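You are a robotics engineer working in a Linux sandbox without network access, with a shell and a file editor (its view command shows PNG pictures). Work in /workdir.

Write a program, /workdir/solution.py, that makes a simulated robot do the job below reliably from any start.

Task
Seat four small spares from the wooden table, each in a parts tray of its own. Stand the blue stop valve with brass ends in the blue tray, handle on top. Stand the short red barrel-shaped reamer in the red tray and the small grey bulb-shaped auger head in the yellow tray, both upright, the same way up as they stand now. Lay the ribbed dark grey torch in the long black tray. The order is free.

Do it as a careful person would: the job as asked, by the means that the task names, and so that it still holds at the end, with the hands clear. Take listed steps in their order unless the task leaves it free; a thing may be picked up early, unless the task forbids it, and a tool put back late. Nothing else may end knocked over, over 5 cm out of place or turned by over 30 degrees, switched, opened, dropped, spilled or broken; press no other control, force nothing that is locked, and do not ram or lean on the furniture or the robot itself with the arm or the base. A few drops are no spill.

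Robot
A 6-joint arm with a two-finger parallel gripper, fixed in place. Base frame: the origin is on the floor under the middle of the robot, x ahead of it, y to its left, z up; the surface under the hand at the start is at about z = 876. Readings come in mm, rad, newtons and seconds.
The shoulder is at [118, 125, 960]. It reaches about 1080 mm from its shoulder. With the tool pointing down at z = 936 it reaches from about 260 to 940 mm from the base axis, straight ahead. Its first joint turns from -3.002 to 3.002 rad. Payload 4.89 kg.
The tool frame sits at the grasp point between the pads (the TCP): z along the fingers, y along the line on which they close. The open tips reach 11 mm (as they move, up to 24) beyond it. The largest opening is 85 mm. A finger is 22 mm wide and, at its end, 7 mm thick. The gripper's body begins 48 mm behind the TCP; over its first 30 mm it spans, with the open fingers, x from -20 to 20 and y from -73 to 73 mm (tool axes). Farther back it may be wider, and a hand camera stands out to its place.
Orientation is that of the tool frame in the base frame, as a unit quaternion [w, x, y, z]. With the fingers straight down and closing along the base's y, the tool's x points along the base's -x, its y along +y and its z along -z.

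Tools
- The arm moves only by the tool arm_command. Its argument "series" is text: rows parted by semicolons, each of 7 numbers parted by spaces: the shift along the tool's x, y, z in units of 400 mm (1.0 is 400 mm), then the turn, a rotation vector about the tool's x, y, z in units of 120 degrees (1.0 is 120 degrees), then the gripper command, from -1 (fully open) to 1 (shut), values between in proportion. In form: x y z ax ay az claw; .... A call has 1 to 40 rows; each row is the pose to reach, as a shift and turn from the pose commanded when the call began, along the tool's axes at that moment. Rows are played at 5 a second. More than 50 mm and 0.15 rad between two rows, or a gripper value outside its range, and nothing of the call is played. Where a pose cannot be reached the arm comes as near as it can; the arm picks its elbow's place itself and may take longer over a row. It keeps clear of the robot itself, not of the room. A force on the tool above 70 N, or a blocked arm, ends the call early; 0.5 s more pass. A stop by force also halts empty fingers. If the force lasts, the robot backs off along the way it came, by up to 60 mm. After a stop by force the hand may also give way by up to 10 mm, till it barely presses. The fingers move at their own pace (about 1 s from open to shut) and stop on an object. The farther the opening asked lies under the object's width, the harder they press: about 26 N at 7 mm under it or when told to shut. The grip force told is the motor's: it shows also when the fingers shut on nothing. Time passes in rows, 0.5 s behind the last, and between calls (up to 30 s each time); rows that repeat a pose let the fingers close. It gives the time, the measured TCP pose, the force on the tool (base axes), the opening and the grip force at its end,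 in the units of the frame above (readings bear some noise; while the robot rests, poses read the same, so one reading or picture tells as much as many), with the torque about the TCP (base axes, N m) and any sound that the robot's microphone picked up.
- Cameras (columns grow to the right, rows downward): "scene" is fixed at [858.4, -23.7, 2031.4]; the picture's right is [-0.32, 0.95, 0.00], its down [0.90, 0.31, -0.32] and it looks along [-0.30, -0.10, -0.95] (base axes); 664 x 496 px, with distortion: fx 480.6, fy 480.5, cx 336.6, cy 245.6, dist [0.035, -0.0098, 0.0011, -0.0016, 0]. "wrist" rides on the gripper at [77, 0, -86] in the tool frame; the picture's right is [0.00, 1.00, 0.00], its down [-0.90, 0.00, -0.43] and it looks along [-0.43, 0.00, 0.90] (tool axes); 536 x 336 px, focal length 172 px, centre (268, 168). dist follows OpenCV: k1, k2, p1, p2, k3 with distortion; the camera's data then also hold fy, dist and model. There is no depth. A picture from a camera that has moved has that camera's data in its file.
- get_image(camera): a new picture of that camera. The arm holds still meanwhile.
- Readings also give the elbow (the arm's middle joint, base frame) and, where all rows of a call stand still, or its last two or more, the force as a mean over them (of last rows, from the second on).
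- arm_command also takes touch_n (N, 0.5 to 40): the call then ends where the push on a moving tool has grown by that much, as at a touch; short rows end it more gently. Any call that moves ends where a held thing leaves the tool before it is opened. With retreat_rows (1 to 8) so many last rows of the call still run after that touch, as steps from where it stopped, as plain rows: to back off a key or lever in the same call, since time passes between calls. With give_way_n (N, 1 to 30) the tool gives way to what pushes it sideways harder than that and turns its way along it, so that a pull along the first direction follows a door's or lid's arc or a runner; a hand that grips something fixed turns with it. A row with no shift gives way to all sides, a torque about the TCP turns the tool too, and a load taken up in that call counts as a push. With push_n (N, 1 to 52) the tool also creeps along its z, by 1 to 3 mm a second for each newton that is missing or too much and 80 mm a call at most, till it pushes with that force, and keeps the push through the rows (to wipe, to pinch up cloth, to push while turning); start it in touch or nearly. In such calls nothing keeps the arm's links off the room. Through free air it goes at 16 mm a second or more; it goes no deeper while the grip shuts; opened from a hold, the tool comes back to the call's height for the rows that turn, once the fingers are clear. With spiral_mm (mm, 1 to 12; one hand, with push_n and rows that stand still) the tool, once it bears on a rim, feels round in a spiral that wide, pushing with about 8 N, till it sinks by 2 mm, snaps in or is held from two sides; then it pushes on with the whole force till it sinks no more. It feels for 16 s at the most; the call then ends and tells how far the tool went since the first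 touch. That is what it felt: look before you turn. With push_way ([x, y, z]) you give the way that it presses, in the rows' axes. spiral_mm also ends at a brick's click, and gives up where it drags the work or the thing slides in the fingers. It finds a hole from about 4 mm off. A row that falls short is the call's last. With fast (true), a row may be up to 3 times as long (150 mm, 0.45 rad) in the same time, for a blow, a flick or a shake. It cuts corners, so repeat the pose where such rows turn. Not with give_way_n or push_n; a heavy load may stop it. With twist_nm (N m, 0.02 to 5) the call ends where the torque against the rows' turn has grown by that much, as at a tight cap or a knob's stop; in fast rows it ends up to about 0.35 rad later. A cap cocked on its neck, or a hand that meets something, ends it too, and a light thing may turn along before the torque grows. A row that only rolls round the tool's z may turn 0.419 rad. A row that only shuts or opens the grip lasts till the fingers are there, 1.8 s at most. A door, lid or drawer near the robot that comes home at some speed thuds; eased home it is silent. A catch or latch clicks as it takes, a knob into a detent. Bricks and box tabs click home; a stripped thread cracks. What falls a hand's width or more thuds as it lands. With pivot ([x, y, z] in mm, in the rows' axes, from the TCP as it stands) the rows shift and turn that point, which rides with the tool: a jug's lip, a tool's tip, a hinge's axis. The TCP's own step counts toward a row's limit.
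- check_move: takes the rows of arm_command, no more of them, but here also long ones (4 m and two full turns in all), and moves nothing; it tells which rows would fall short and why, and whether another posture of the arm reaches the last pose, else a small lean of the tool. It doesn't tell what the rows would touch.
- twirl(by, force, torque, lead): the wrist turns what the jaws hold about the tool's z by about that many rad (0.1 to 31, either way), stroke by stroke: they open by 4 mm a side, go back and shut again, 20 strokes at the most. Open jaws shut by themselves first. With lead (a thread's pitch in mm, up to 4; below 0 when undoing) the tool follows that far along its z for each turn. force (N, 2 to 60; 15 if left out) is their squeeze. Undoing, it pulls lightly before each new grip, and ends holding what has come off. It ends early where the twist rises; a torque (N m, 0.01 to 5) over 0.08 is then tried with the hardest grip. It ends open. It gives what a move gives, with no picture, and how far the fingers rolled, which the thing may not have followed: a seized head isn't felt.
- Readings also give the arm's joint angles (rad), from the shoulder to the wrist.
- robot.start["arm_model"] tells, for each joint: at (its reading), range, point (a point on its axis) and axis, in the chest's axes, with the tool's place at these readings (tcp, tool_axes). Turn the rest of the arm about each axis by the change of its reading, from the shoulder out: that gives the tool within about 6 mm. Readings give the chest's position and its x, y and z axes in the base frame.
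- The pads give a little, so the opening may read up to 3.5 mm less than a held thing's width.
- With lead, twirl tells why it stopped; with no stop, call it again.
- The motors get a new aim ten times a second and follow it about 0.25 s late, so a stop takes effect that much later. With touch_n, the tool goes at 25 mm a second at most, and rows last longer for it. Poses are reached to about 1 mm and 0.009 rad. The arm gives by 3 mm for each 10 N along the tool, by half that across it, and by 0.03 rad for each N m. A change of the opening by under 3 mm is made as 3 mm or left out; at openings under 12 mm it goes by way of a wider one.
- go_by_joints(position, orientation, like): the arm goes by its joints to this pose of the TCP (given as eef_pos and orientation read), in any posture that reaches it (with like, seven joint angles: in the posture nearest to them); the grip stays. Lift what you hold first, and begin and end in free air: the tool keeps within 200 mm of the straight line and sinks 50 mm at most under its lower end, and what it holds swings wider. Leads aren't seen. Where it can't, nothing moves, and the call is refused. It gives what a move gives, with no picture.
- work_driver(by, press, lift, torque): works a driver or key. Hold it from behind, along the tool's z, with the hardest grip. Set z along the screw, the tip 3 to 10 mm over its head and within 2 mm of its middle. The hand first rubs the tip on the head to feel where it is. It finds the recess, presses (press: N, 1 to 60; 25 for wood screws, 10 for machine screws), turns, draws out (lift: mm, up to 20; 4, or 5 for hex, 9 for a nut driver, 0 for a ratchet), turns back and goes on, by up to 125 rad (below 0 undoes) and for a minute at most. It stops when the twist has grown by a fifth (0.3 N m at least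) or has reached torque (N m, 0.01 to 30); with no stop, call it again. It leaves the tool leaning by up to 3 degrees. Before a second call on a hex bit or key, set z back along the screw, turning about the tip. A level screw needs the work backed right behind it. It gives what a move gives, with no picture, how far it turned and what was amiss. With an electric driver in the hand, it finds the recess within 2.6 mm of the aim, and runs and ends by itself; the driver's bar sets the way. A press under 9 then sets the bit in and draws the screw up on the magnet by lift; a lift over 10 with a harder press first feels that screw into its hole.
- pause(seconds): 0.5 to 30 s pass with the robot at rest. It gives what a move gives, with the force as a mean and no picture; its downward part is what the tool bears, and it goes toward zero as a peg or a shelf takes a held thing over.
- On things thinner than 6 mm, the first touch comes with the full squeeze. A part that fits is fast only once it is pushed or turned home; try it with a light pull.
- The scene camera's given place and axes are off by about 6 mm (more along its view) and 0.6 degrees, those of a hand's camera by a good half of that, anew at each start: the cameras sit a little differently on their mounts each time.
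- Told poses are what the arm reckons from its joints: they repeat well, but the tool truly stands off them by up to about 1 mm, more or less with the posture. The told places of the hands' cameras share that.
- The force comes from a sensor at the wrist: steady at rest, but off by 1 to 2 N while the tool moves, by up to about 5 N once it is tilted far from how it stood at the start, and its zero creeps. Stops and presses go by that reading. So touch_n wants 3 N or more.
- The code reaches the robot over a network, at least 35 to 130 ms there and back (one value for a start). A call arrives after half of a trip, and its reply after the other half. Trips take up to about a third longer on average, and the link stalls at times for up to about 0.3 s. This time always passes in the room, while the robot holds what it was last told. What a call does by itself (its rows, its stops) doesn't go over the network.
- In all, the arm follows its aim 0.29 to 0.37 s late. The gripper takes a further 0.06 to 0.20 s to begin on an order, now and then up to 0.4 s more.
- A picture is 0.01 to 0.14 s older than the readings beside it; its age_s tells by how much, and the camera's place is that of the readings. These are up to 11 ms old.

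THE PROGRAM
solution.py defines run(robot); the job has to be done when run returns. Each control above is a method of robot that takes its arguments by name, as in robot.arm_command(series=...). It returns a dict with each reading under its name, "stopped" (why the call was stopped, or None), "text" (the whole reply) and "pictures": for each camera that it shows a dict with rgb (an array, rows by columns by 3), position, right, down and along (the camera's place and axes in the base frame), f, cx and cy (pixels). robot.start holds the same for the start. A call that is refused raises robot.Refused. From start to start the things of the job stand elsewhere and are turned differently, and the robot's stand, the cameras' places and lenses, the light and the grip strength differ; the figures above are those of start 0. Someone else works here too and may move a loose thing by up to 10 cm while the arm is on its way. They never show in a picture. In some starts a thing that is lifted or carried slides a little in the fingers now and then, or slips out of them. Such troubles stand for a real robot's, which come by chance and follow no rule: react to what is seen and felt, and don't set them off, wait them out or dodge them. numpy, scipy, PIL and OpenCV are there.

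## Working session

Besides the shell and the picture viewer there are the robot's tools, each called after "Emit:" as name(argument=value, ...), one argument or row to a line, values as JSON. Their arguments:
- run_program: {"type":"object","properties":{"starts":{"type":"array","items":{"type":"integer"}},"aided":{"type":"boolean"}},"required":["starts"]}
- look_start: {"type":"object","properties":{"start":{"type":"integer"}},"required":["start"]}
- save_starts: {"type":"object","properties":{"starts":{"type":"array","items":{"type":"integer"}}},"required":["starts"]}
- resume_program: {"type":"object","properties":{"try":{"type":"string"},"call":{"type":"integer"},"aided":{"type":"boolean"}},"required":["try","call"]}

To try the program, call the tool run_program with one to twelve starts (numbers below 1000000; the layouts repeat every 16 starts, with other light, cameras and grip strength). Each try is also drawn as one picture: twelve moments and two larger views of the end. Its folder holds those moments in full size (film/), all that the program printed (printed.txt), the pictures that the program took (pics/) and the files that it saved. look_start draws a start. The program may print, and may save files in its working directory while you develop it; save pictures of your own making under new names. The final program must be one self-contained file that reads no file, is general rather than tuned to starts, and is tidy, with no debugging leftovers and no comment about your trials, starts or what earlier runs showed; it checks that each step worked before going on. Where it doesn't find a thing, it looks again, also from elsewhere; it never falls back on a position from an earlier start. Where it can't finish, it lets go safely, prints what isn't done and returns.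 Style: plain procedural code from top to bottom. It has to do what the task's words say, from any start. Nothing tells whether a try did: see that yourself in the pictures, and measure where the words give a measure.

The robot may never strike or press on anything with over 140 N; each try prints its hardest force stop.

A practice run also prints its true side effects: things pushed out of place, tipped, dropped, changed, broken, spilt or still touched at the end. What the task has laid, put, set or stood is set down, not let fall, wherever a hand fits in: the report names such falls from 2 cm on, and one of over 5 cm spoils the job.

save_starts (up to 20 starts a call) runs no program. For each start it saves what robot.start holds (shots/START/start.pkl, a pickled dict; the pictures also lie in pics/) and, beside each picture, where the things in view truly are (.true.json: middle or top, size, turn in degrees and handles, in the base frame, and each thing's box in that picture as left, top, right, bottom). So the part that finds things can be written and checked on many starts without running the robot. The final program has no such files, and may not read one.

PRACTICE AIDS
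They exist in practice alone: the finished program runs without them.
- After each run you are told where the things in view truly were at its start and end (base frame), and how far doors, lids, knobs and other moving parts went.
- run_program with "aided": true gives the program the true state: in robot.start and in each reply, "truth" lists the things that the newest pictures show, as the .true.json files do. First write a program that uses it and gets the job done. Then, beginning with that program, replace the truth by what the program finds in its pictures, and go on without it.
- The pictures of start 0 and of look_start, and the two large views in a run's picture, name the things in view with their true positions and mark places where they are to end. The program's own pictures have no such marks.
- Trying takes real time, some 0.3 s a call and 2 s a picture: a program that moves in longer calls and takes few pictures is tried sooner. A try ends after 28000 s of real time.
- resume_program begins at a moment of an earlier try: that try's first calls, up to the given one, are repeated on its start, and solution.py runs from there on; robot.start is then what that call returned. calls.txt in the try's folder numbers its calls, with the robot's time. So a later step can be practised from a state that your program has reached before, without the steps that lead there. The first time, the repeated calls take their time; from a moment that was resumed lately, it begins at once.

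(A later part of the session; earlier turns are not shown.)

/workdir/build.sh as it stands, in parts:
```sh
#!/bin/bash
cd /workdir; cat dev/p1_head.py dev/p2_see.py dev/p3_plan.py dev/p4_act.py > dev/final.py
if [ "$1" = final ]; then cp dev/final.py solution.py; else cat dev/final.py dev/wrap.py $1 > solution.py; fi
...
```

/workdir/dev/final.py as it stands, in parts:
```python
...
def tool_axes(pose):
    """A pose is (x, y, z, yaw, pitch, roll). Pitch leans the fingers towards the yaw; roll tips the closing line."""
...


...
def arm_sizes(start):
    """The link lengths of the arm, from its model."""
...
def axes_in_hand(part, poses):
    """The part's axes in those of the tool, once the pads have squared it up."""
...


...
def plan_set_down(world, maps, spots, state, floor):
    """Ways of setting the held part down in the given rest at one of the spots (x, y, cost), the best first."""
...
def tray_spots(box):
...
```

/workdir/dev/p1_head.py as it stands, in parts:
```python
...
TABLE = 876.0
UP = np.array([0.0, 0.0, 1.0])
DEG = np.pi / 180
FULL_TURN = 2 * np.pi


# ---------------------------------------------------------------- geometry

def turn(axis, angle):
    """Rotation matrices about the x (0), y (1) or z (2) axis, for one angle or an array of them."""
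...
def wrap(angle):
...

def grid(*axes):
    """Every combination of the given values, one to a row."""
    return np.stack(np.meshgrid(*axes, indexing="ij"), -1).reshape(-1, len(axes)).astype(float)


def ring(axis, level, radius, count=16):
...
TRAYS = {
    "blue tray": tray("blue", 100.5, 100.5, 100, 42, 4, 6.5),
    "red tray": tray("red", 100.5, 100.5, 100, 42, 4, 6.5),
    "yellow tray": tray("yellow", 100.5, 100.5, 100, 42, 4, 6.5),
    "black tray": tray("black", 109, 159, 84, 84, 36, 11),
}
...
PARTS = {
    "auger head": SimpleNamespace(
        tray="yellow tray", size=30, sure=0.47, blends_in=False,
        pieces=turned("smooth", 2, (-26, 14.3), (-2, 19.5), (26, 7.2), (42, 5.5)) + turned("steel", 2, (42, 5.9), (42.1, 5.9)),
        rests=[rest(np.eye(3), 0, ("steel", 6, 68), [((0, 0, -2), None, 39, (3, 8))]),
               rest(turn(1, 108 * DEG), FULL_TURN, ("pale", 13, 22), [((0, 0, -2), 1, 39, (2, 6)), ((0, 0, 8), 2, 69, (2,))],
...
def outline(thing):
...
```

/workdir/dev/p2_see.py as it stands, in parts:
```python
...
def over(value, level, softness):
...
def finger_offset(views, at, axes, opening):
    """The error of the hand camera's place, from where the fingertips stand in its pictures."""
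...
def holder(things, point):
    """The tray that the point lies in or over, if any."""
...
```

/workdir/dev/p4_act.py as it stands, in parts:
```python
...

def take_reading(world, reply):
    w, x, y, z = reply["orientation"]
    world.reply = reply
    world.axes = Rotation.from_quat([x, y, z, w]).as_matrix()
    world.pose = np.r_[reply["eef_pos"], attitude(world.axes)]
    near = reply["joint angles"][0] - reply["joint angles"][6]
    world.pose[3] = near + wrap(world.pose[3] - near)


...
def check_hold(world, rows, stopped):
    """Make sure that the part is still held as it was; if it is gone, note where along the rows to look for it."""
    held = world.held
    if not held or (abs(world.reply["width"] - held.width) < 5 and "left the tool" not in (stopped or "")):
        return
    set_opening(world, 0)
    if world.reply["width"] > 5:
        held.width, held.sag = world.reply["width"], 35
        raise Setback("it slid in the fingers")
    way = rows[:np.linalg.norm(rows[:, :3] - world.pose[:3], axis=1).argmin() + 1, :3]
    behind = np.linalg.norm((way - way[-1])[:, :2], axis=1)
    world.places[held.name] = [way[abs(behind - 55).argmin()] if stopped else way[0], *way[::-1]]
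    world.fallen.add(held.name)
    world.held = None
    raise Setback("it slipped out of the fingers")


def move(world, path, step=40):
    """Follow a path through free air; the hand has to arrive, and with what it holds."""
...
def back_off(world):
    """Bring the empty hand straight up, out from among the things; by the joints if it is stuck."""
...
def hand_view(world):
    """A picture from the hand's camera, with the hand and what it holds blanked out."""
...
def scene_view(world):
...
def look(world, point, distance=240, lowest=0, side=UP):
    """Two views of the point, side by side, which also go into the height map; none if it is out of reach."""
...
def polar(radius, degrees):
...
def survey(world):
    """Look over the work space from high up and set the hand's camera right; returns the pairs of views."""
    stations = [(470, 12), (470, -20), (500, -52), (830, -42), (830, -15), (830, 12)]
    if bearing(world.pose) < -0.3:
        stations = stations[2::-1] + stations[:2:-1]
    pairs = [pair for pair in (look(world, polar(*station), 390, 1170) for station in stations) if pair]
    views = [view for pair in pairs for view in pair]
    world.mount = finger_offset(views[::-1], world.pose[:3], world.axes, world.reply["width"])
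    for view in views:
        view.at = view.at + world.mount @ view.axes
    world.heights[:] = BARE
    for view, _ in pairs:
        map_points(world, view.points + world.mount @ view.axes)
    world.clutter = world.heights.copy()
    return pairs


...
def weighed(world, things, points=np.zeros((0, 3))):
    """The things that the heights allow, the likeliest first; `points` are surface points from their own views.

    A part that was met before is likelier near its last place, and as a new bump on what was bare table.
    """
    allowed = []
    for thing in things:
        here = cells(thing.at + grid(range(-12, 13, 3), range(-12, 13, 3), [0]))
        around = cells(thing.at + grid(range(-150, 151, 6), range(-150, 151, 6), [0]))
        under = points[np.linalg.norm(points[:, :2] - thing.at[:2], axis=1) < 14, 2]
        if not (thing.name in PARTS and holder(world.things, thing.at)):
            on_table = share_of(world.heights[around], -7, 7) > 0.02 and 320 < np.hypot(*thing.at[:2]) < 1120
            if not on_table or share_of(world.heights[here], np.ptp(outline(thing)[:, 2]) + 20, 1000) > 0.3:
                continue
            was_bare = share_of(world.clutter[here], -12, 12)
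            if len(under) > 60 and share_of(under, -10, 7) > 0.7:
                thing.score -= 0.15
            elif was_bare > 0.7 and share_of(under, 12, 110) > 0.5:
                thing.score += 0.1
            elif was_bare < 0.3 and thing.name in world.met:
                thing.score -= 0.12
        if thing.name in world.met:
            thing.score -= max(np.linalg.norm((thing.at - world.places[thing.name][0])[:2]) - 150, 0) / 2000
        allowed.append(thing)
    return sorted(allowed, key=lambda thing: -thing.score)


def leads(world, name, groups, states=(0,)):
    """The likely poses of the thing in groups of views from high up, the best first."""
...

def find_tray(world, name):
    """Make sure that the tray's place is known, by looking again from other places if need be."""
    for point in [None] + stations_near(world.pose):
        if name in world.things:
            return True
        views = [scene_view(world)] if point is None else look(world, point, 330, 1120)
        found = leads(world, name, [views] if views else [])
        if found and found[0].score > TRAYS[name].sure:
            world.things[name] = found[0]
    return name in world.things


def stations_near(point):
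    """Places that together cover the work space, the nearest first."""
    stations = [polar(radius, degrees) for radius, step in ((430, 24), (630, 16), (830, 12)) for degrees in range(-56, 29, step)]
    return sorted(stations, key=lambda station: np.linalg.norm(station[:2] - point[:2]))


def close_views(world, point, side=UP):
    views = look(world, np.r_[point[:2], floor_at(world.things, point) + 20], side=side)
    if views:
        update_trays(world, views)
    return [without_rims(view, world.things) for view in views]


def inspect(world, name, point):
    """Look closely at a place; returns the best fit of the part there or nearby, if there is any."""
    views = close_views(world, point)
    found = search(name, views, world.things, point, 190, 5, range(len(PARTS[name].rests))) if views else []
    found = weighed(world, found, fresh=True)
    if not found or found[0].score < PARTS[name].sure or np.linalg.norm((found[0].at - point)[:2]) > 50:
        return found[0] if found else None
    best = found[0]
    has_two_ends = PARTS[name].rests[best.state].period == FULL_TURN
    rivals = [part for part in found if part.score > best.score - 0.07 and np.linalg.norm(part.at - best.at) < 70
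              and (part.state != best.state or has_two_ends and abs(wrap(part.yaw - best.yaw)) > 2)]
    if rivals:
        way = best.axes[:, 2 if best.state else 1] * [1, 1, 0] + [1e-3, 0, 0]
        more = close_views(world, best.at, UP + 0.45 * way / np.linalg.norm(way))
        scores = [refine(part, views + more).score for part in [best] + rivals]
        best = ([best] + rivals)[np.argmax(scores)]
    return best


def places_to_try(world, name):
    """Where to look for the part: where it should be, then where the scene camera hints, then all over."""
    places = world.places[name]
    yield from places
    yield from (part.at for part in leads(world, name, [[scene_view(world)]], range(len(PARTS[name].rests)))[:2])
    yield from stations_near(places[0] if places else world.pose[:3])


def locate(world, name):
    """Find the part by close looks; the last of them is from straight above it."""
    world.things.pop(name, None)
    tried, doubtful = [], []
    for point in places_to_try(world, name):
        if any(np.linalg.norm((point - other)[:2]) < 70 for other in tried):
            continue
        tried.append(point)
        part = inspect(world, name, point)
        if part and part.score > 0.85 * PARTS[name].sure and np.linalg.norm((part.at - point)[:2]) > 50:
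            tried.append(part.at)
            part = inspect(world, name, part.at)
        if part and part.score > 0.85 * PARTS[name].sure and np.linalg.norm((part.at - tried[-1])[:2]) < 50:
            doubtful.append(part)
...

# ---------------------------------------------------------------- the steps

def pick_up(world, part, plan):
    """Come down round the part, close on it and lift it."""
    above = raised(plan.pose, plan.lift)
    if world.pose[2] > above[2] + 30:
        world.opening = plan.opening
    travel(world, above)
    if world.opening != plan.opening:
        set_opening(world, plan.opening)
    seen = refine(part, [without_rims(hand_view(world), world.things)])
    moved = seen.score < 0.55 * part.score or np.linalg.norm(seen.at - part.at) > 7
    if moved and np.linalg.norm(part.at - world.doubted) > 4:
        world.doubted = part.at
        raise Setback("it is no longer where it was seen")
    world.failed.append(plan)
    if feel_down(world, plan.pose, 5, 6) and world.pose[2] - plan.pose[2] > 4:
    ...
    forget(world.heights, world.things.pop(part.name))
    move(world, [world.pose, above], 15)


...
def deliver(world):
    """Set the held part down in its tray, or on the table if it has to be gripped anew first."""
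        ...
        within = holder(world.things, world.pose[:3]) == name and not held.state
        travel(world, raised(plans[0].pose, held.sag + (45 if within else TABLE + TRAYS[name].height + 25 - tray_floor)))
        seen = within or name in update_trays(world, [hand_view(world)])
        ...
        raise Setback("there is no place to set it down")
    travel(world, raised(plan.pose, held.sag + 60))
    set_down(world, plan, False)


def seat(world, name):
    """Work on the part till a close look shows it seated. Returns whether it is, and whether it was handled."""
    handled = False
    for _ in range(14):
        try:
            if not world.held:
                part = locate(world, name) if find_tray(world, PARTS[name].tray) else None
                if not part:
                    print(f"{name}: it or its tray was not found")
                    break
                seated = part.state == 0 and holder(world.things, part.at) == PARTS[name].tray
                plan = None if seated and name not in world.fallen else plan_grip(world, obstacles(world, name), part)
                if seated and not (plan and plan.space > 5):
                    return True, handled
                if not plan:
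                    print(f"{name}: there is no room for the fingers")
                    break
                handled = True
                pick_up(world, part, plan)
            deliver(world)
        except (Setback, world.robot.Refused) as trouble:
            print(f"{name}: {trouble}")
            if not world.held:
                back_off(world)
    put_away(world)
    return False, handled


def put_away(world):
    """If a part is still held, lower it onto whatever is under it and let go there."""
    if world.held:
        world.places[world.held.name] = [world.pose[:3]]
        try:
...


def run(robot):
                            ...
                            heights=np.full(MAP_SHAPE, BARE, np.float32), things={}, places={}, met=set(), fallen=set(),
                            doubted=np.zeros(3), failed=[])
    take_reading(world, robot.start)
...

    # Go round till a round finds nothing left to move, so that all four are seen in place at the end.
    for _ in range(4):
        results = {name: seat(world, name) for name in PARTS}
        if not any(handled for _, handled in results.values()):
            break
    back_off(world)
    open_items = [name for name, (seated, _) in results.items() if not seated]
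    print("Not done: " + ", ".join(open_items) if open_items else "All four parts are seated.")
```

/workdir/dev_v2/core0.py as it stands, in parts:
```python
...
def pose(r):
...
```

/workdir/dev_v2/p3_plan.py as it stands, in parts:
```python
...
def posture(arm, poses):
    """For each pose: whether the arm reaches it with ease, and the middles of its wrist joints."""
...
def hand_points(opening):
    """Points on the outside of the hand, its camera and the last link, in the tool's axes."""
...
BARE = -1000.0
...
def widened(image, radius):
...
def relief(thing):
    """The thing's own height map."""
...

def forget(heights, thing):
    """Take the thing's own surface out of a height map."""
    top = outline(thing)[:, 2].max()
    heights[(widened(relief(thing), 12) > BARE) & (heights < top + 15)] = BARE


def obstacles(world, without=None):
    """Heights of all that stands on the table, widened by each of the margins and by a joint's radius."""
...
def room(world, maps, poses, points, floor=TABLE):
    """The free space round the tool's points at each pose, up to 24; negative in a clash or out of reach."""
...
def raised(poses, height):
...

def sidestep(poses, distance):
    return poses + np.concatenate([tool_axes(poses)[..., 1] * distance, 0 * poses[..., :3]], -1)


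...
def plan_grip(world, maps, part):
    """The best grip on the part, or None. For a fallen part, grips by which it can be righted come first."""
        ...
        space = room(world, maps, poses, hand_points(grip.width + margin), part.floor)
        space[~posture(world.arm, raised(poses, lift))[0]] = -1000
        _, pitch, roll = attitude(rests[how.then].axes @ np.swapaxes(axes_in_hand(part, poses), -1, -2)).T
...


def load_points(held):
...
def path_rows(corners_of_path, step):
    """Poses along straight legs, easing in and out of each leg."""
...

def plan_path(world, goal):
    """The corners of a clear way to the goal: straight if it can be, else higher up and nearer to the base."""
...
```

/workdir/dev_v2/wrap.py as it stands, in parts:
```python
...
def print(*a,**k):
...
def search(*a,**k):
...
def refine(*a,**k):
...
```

```bash
cd /workdir; mkdir -p dev_v3; cp dev/p*.py dev_v3/; python3 - <<'E'
import re
def sub(path, old, new):
    s=open(path).read()
    assert s.count(old)==1,(path,old,s.count(old))
    open(path,'w').write(s.replace(old,new))
P3,P4='dev/p3_plan.py','dev/p4_act.py'
sub(P3,'''def forget(heights, thing):
    """Take the thing's own surface out of a height map."""
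    top = outline(thing)[:, 2].max()
    heights[(widened(relief(thing), 12) > BARE) & (heights < top + 15)] = BARE
''','''def forget(heights, thing, level=BARE):
    """Take the thing's own surface out of a height map."""
    top = outline(thing)[:, 2].max()
    heights[(widened(relief(thing), 12) > BARE) & (heights < top + 15)] = level
''')
sub(P3,'''def sidestep(poses, distance):''','''def withdrawn(poses, height):
    """The poses drawn back to this much higher, in the plane that lies between the fingers."""
    way = (turn(2, poses[..., 3]) @ turn(0, poses[..., 5]))[..., 2]
    return poses + np.concatenate([way * height / way[..., 2:], 0 * way], -1)


def sidestep(poses, distance):''')
sub(P3,"space[~posture(world.arm, raised(poses, lift))[0]] = -1000","space[~posture(world.arm, withdrawn(poses, lift))[0]] = -1000")
s=open(P3).read()
i=s.index('def plan_path(world, goal):')
s=s[:i]+'''def ways(start, goal):
    """Ways to choose from, by their corners: straight, higher up and nearer to the base, or low till near the goal."""
    for height, radius in itertools.product((0, 1010, 1040, 1070, 1110, 1160, 1220), (2000, 900, 820, 740, 660)):
        inner = [np.r_[end[:2] * min(1, radius / np.hypot(*end[:2])), max(end[2], height), end[3:]] for end in (start, goal)]
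        yield [start, *inner, goal]
    distance = apart(start, goal)
    for lift, left in itertools.product((0, 20, 45), (130, 160, 190, 230, 280, 340)):
        if left < distance and start[2] + lift < goal[2] < TABLE + 200:
            foot, top = (goal + (start - goal) * rest_of_way / distance for rest_of_way in (left, left - 35))
            foot[2], top[2] = start[2] + lift, goal[2]
            yield [start, raised(start, lift), foot, top, goal]


def plan_path(world, goal):
    """The corners of a short, clear way to the goal. A part is carried no higher than it has to be."""
    maps, start = np.maximum(obstacles(world), TABLE), world.pose
    points = hand_points(max(world.opening, world.reply["width"]))
    if world.held:
        load = load_points(world.held)
        points = np.vstack([points, load, load - world.held.sag * UP @ world.axes])

    def cost(path):
        rows = path_rows(path, 15)
        nearness = np.min([np.linalg.norm((rows - end) * [1, 1, 1, 100, 100, 100], axis=1) for end in (start, goal)], axis=0)
        lack = np.minimum(3 + nearness / 3, 24) - room(world, maps, rows, points)
        length = np.linalg.norm(np.diff(path, axis=0)[:, :3], axis=1).sum()
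        return 60 * lack[nearness > 8].max(initial=0) + length + (0.04 * (rows[:, 2] - start[2]).sum() if world.held else 0)

    return min((path for path in ways(start, goal) if world.held or len(path) == 4), key=cost)


'''
open(P3,'w').write(s)
sub('dev/p1_head.py','''def grid(*axes):''','''def apart(a, b):
    """The level distance between two places."""
    return np.linalg.norm(a[:2] - b[:2])


def grid(*axes):''')

sub(P4,'''    world.places[held.name] = [way[abs(behind - 55).argmin()] if stopped else way[0], *way[::-1]]
''','''    world.places[held.name] = [way[abs(behind - 55).argmin()]] if stopped else list(way)
''')
sub(P4,'''    pairs = [pair for pair in (look(world, polar(*station), 390, 1170) for station in stations) if pair]
    views = [view for pair in pairs for view in pair]
    world.mount = finger_offset(views[::-1], world.pose[:3], world.axes, world.reply["width"])
''','''    pairs = []
    for station in stations:
        try:
            pairs.append(look(world, polar(*station), 390, 1170))
        except (Setback, world.robot.Refused):
            back_off(world)
    pairs = [pair for pair in pairs if pair]
    views = [view for pair in pairs for view in pair] + [hand_view(world)]
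    world.mount = finger_offset(views[::-1], world.pose[:3], world.axes, world.reply["width"])
''')
sub(P4,"max(np.linalg.norm((thing.at - world.places[thing.name][0])[:2]) - 150, 0) / 2000","max(apart(thing.at, world.places[thing.name][0]) - 150, 0) / 2000")
s=open(P4).read()
i=s.index('def find_tray(world, name):'); j=s.index('def close_views(')
s=s[:i]+'''def stations_near(point):
    """Places that together cover the work space, the nearest first."""
    stations = [polar(radius, degrees) for radius, step in ((430, 24), (630, 16), (830, 12)) for degrees in range(-56, 29, step)]
    return sorted(stations, key=lambda station: apart(station, point))


def find_tray(world, name):
    """Make sure that the tray's place is known, by looking again from other places if need be."""
    for point in world.places[name] + stations_near(world.pose):
        if name in world.things or out_of_time(world):
            break
        views = look(world, np.r_[point[:2], TABLE], 330, 1120)
        found = leads(world, name, [views] if views else [])
        if found and found[0].score > TRAYS[name].sure:
            world.things[name] = found[0]
    return name in world.things


'''+s[j:]
i=s.index('def inspect(world, name, point):'); j=s.index('# ---------------------------------------------------------------- the steps')
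s=s[:i]+'''def inspect(world, name, point):
    """Look closely at a place; returns the part if it seems to be there or nearby."""
    model, views = PARTS[name], close_views(world, point)
    if not views:
        return None
    found = weighed(world, search(name, views, world.things, point, 190, 5, range(len(model.rests))), views[0].points)
    if not found or found[0].score < 0.85 * model.sure:
        return None
    best = found[0]
    has_two_ends = model.rests[best.state].period == FULL_TURN
    rivals = [part for part in found if part.score > best.score - 0.07 and apart(part.at, best.at) < 70
              and (part.state != best.state or has_two_ends and abs(wrap(part.yaw - best.yaw)) > 2)]
    if rivals and apart(best.at, point) < 50:
        way = best.axes[:, 2 if best.state else 1] * [1, 1, 0] + [1e-3, 0, 0]
        more = close_views(world, best.at, UP + 0.45 * way / np.linalg.norm(way))
        scores = [refine(part, views + more).score for part in [best] + rivals]
        best = ([best] + rivals)[np.argmax(scores)]
    return best


def places_to_try(world, name):
    """Where to look for the part: where it should be, round about that, where the scene camera hints, then all over."""
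    places = world.places[name] or [world.pose[:3]]
    yield from places
    yield from places[0] + ring(2, 0, 130, 5)
    yield from (part.at for part in leads(world, name, [[scene_view(world)]], range(len(PARTS[name].rests)))[:2])
    yield from stations_near(places[0])


def locate(world, name):
    """Find the part by close looks, the last of them from straight above it. A weak fit needs more looks."""
    expected = world.things.pop(name, None)
    tried, fitting = [], []
    for point in places_to_try(world, name):
        if any(apart(point, other) < 70 for other in tried):
            continue
        tried.append(point)
        part = inspect(world, name, point)
        if part and apart(part.at, point) > 50:
            tried.append(part.at)
            part = inspect(world, name, part.at)
        if part and apart(part.at, tried[-1]) < 50:
            fitting.append(part)
            if part.score > PARTS[name].sure or expected and expected.state == part.state and apart(expected.at, part.at) < 12:
                break
        if out_of_time(world) or fitting and len(tried) > 5:
            break
    part = max(fitting, key=lambda part: part.score, default=None)
    if part:
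        world.things[name], world.places[name] = part, [part.at]
        if name not in world.met:
            forget(world.clutter, part, TABLE)
            world.met.add(name)
    return part


'''+s[j:]
open(P4,'w').write(s)
sub(P4,'''def take_reading(world, reply):''','''def out_of_time(world):
    return world.reply["time"] > world.deadline


def take_reading(world, reply):''')
sub(P4,"above = raised(plan.pose, plan.lift)","above = withdrawn(plan.pose, plan.lift)")
sub(P4,'''    moved = seen.score < 0.55 * part.score or np.linalg.norm(seen.at - part.at) > 7
    if moved and np.linalg.norm(part.at - world.doubted) > 4:''','''    moved = seen.score < 0.6 * min(part.score, 0.65) or apart(seen.at, part.at) > 9
    if moved and apart(part.at, world.doubted) > 6:''')
sub(P4,"    move(world, [world.pose, above], 15)\n","    move(world, [world.pose, raised(world.pose, 30)], 15)\n")
sub(P4,"held.sag + 60))","held.sag + 34))")
sub(P4,"(45 if within else","(25 if within else")
s=open(P4).read()
i=s.index('def seat(world, name):'); j=s.index('def put_away(world):')
s=s[:i]+'''def seat(world, name):
    """Work on the part till a close look shows it seated, or its time is used up. Returns whether it was handled."""
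    world.deadline = min(world.reply["time"] + TIME_FOR_A_PART, TIME_FOR_THE_JOB)
    world.seated.discard(name)
    handled = False
    for _ in range(16):
        try:
            if not world.held:
                part = locate(world, name) if find_tray(world, PARTS[name].tray) else None
                if not part:
                    print(f"{name}: it or its tray was not found")
                    break
                seated = part.state == 0 and holder(world.things, part.at) == PARTS[name].tray
                plan = None if seated and name not in world.fallen else plan_grip(world, obstacles(world, name), part)
                if seated and not (plan and plan.space > 5):
                    world.seated.add(name)
                    break
                if not plan or out_of_time(world):
                    print(f"{name}: there is no {'time' if plan else 'room for the fingers'} left")
                    break
                handled = True
                pick_up(world, part, plan)
            deliver(world)
        except (Setback, world.robot.Refused) as trouble:
            print(f"{name}: {trouble}")
            if not world.held:
                back_off(world)
    put_away(world)
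    return handled


'''+s[j:]
i=s.index('    # Go round till a round')
s=s[:i]+'''    # Go round till a round finds nothing left to move, so that all four are seen in place at the end.
    for _ in range(4):
        if not any([seat(world, name) for name in PARTS if world.reply["time"] < TIME_FOR_THE_JOB]):
            break
    back_off(world)
    open_items = [name for name in PARTS if name not in world.seated]
    print("Not done: " + ", ".join(open_items) if open_items else "All four parts are seated.")
'''
s=s.replace("doubted=np.zeros(3), failed=[])","seated=set(), doubted=np.zeros(3), failed=[], deadline=TIME_FOR_THE_JOB)")
open(P4,'w').write(s)
sub('dev/p1_head.py',"FULL_TURN = 2 * np.pi\n","FULL_TURN = 2 * np.pi\nTIME_FOR_A_PART = 400.0\nTIME_FOR_THE_JOB = 1500.0\n")
E
grep -n "TIME_FOR" dev/wrap.py; cat >> dev/wrap.py <<'E'
TIME_FOR_THE_JOB=850.0;TIME_FOR_A_PART=300.0
E
./build.sh; cat dev/lib.py; ls runs; ls dev
```

```text
1325 solution.py
import sys,pickle,numpy as np,cv2
from types import SimpleNamespace as NS
np.set_printoptions(precision=1,suppress=True,linewidth=200)
G={}
exec(compile(open('/workdir/dev/final.py').read(),'final','exec'),G)
globals().update({k:v for k,v in G.items() if not k.startswith('__')})
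TN={'torch':'inspection torch','valve':'blue stop valve','reamer':'hand reamer','auger head':'auger head','blue tray':'25 mm weld cap bin','red tray':'25 mm weld bend bin','yellow tray':'15 mm brass cap bin','black tray':'black accessory tray'}
def load(r):
    P=pickle.load(open('/workdir/runs/'+r+'/data.pkl','rb'))
    return {d['n']:d for d in P['D']},P
def rgb(d): return cv2.imdecode(d['pic']['rgb'],1)
def truth(d,name,key='centre'):
    for t in d['truth'] or []:
        if t['name']==TN[name] and key in t: return t
def crop(d,pt,half=60,z=4):
    v=make_view(dict(d['pic'],rgb=rgb(d)),d['mount'] if d['cam']=='wrist' else np.zeros(3))
    u=project(v,np.array(pt,float))
    im=cv2.getRectSubPix(v.rgb,(2*half,2*half),tuple(float(x) for x in u))
    return cv2.resize(im,None,fx=z,fy=z,interpolation=cv2.INTER_CUBIC)
def sheet(ims,cols,fn):
    ims=list(ims)
    while len(ims)%cols: ims.append(0*ims[0])
    cv2.imwrite(fn,np.vstack([np.hstack(ims[i:i+cols]) for i in range(0,len(ims),cols)])[...,::-1])
def hview(d):
    w=NS(robot=NS(get_image=lambda camera:{'pictures':{'wrist':dict(d['pic'],rgb=rgb(d))}}),mount=d['mount'],reply={'width':d['width']},pose=d['pose'],held=None)
    return hand_view(w)
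TR={'blue tray':(420,-130),'red tray':(420,110),'yellow tray':(670,-370),'black tray':(430,-450)}
def true_trays(r,d):
    s=int(r.split('start')[1])%16;o={}
    for k,c in TR.items():
        t=truth(d,k,'top')
        o[k]=placed(k,0,*t['top'][:2],np.radians(t['yaw']+90),TABLE) if t else placed(k,0,c[0],c[1]+50*(s in(2,5,7,15)),0,TABLE)
    return o
def true_state(name,t):
    x=t['tilt'];z=t['centre'][2]
    if name=='torch': return 0 if z<935 else None
    if z>930: return None
    if x<5: return 0
    if name=='valve': return {45:1,97:2,98:2,111:3,90:4}.get(x)
    return 2 if x>170 else 1
002_start0
003_start0
003_start13
003_start2
004_start0
004_start13
004_start2
006_start0
007_start1
007_start3
007_start4
007_start5
008_start10
008_start11
008_start6
008_start7
008_start8
008_start9
009_start0
009_start13
009_start2
010_start2
011_start0
011_start1
011_start13
011_start4
012_start1
013_start1
014_start3
014_start5
014_start6
cases8.pkl
cl_011_start1.npy
cl_011_start4.npy
cl_014_start3.npy
cl_014_start5.npy
cl_014_start6.npy
core0.py
final.py
held.py
kin.py
lg.sh
lib.py
ls.sh
mk.py
models.py
o.png
p1_head.py
p2_see.py
p3_plan.py
p4_act.py
t1.py
t10.py
t11.py
t12.py
t2.py
t3.py
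t4.py
t5.py
t6.py
t7.py
t8.py
t9.py
true.pkl
v.py
v2.py
v3.py
vis0.py
wrap.py
x_drop.py
x_stress.py
```

```bash
cd /workdir; cat > dev/t13.py <<'E'
exec(open('/workdir/dev/lib.py').read())
import time
for r in ('011_start0','011_start13','011_start4'):
    D,P=load(r)
    d=[d for d in D.values() if 'pick_up' in d['who']][0]
    for name in PARTS:
        w=NS(arm=arm_sizes(P['start']),heights=P['heights'].copy(),things={a:NS(**b) for a,b in d['things'].items()},pose=d['pose'].copy(),failed=[],held=None,opening=85,reply={'width':85},axes=d['axes'])
        if name not in w.things: continue
        part=w.things[name]
        t=time.time();plan=plan_grip(w,obstacles(w,name),part);t1=time.time()
        w.pose=plan.pose;w.axes=tool_axes(w.pose)
        axes=axes_in_hand(part,plan.pose)
        at=(part.at+part.axes@plan.grip.point-w.pose[:3])@w.axes-axes@plan.grip.point
        w.held=NS(name=name,state=0,at=at*[1,0,1],axes=axes,width=plan.grip.width,sag=0);w.opening=0;w.reply={'width':plan.grip.width}
        w.things.pop(name);w.pose=raised(w.pose,30)
        tn=PARTS[name].tray;fl=TABLE+TRAYS[tn].floor
        ps=plan_set_down(w,obstacles(w),tray_spots(w.things[tn]),0,fl);t2=time.time()
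        path=plan_path(w,raised(ps[0].pose,TABLE+TRAYS[tn].height+25-fl));t3=time.time()
        print(r,name,'%.2f %.2f %.2f'%(t1-t,t2-t1,t3-t2),len(path_rows(path,35)),[np.round(p[:3]).astype(int).tolist() for p in path])
E
python3 dev/t13.py
```

```text
011_start0 auger head 0.20 0.17 0.17 22 [[639, -212, 934], [639, -212, 1070], [642, -368, 1070], [659, -377, 1029]]
011_start0 valve 0.09 0.19 0.31 25 [[903, -105, 969], [656, -76, 1110], [423, -121, 1110], [423, -121, 1064]]
011_start0 reamer 0.18 0.18 0.30 27 [[893, 6, 932], [893, 6, 952], [600, 73, 952], [566, 81, 1027], [415, 115, 1027]]
011_start0 torch 0.08 0.19 0.22 21 [[709, -587, 932], [632, -523, 1070], [431, -451, 1070], [431, -451, 1011]]
011_start13 auger head 0.17 0.18 0.25 18 [[559, -112, 934], [559, -112, 934], [578, -172, 934], [588, -205, 1029], [647, -391, 1029]]
011_start13 valve 0.09 0.19 0.35 27 [[879, 43, 969], [879, 43, 989], [633, -51, 989], [600, -64, 1064], [418, -133, 1064]]
011_start13 reamer 0.09 0.19 0.32 29 [[966, 224, 953], [966, 224, 973], [607, 139, 973], [573, 131, 1048], [422, 95, 1048]]
011_start13 torch 0.08 0.18 0.21 23 [[709, -591, 932], [630, -525, 1110], [430, -456, 1110], [430, -456, 1011]]
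011_start4 auger head 0.18 0.18 0.27 18 [[581, -41, 933], [581, -41, 1010], [667, -371, 1028], [667, -371, 1028]]
011_start4 valve 0.09 0.20 0.35 28 [[890, 71, 969], [890, 71, 989], [733, 5, 989], [700, -8, 1064], [419, -126, 1064]]
011_start4 reamer 0.18 0.19 0.32 27 [[879, 177, 932], [879, 177, 952], [637, 149, 952], [603, 145, 1027], [409, 122, 1027]]
011_start4 torch 0.08 0.19 0.25 21 [[711, -591, 933], [631, -524, 1070], [428, -453, 1070], [428, -453, 1012]]
```

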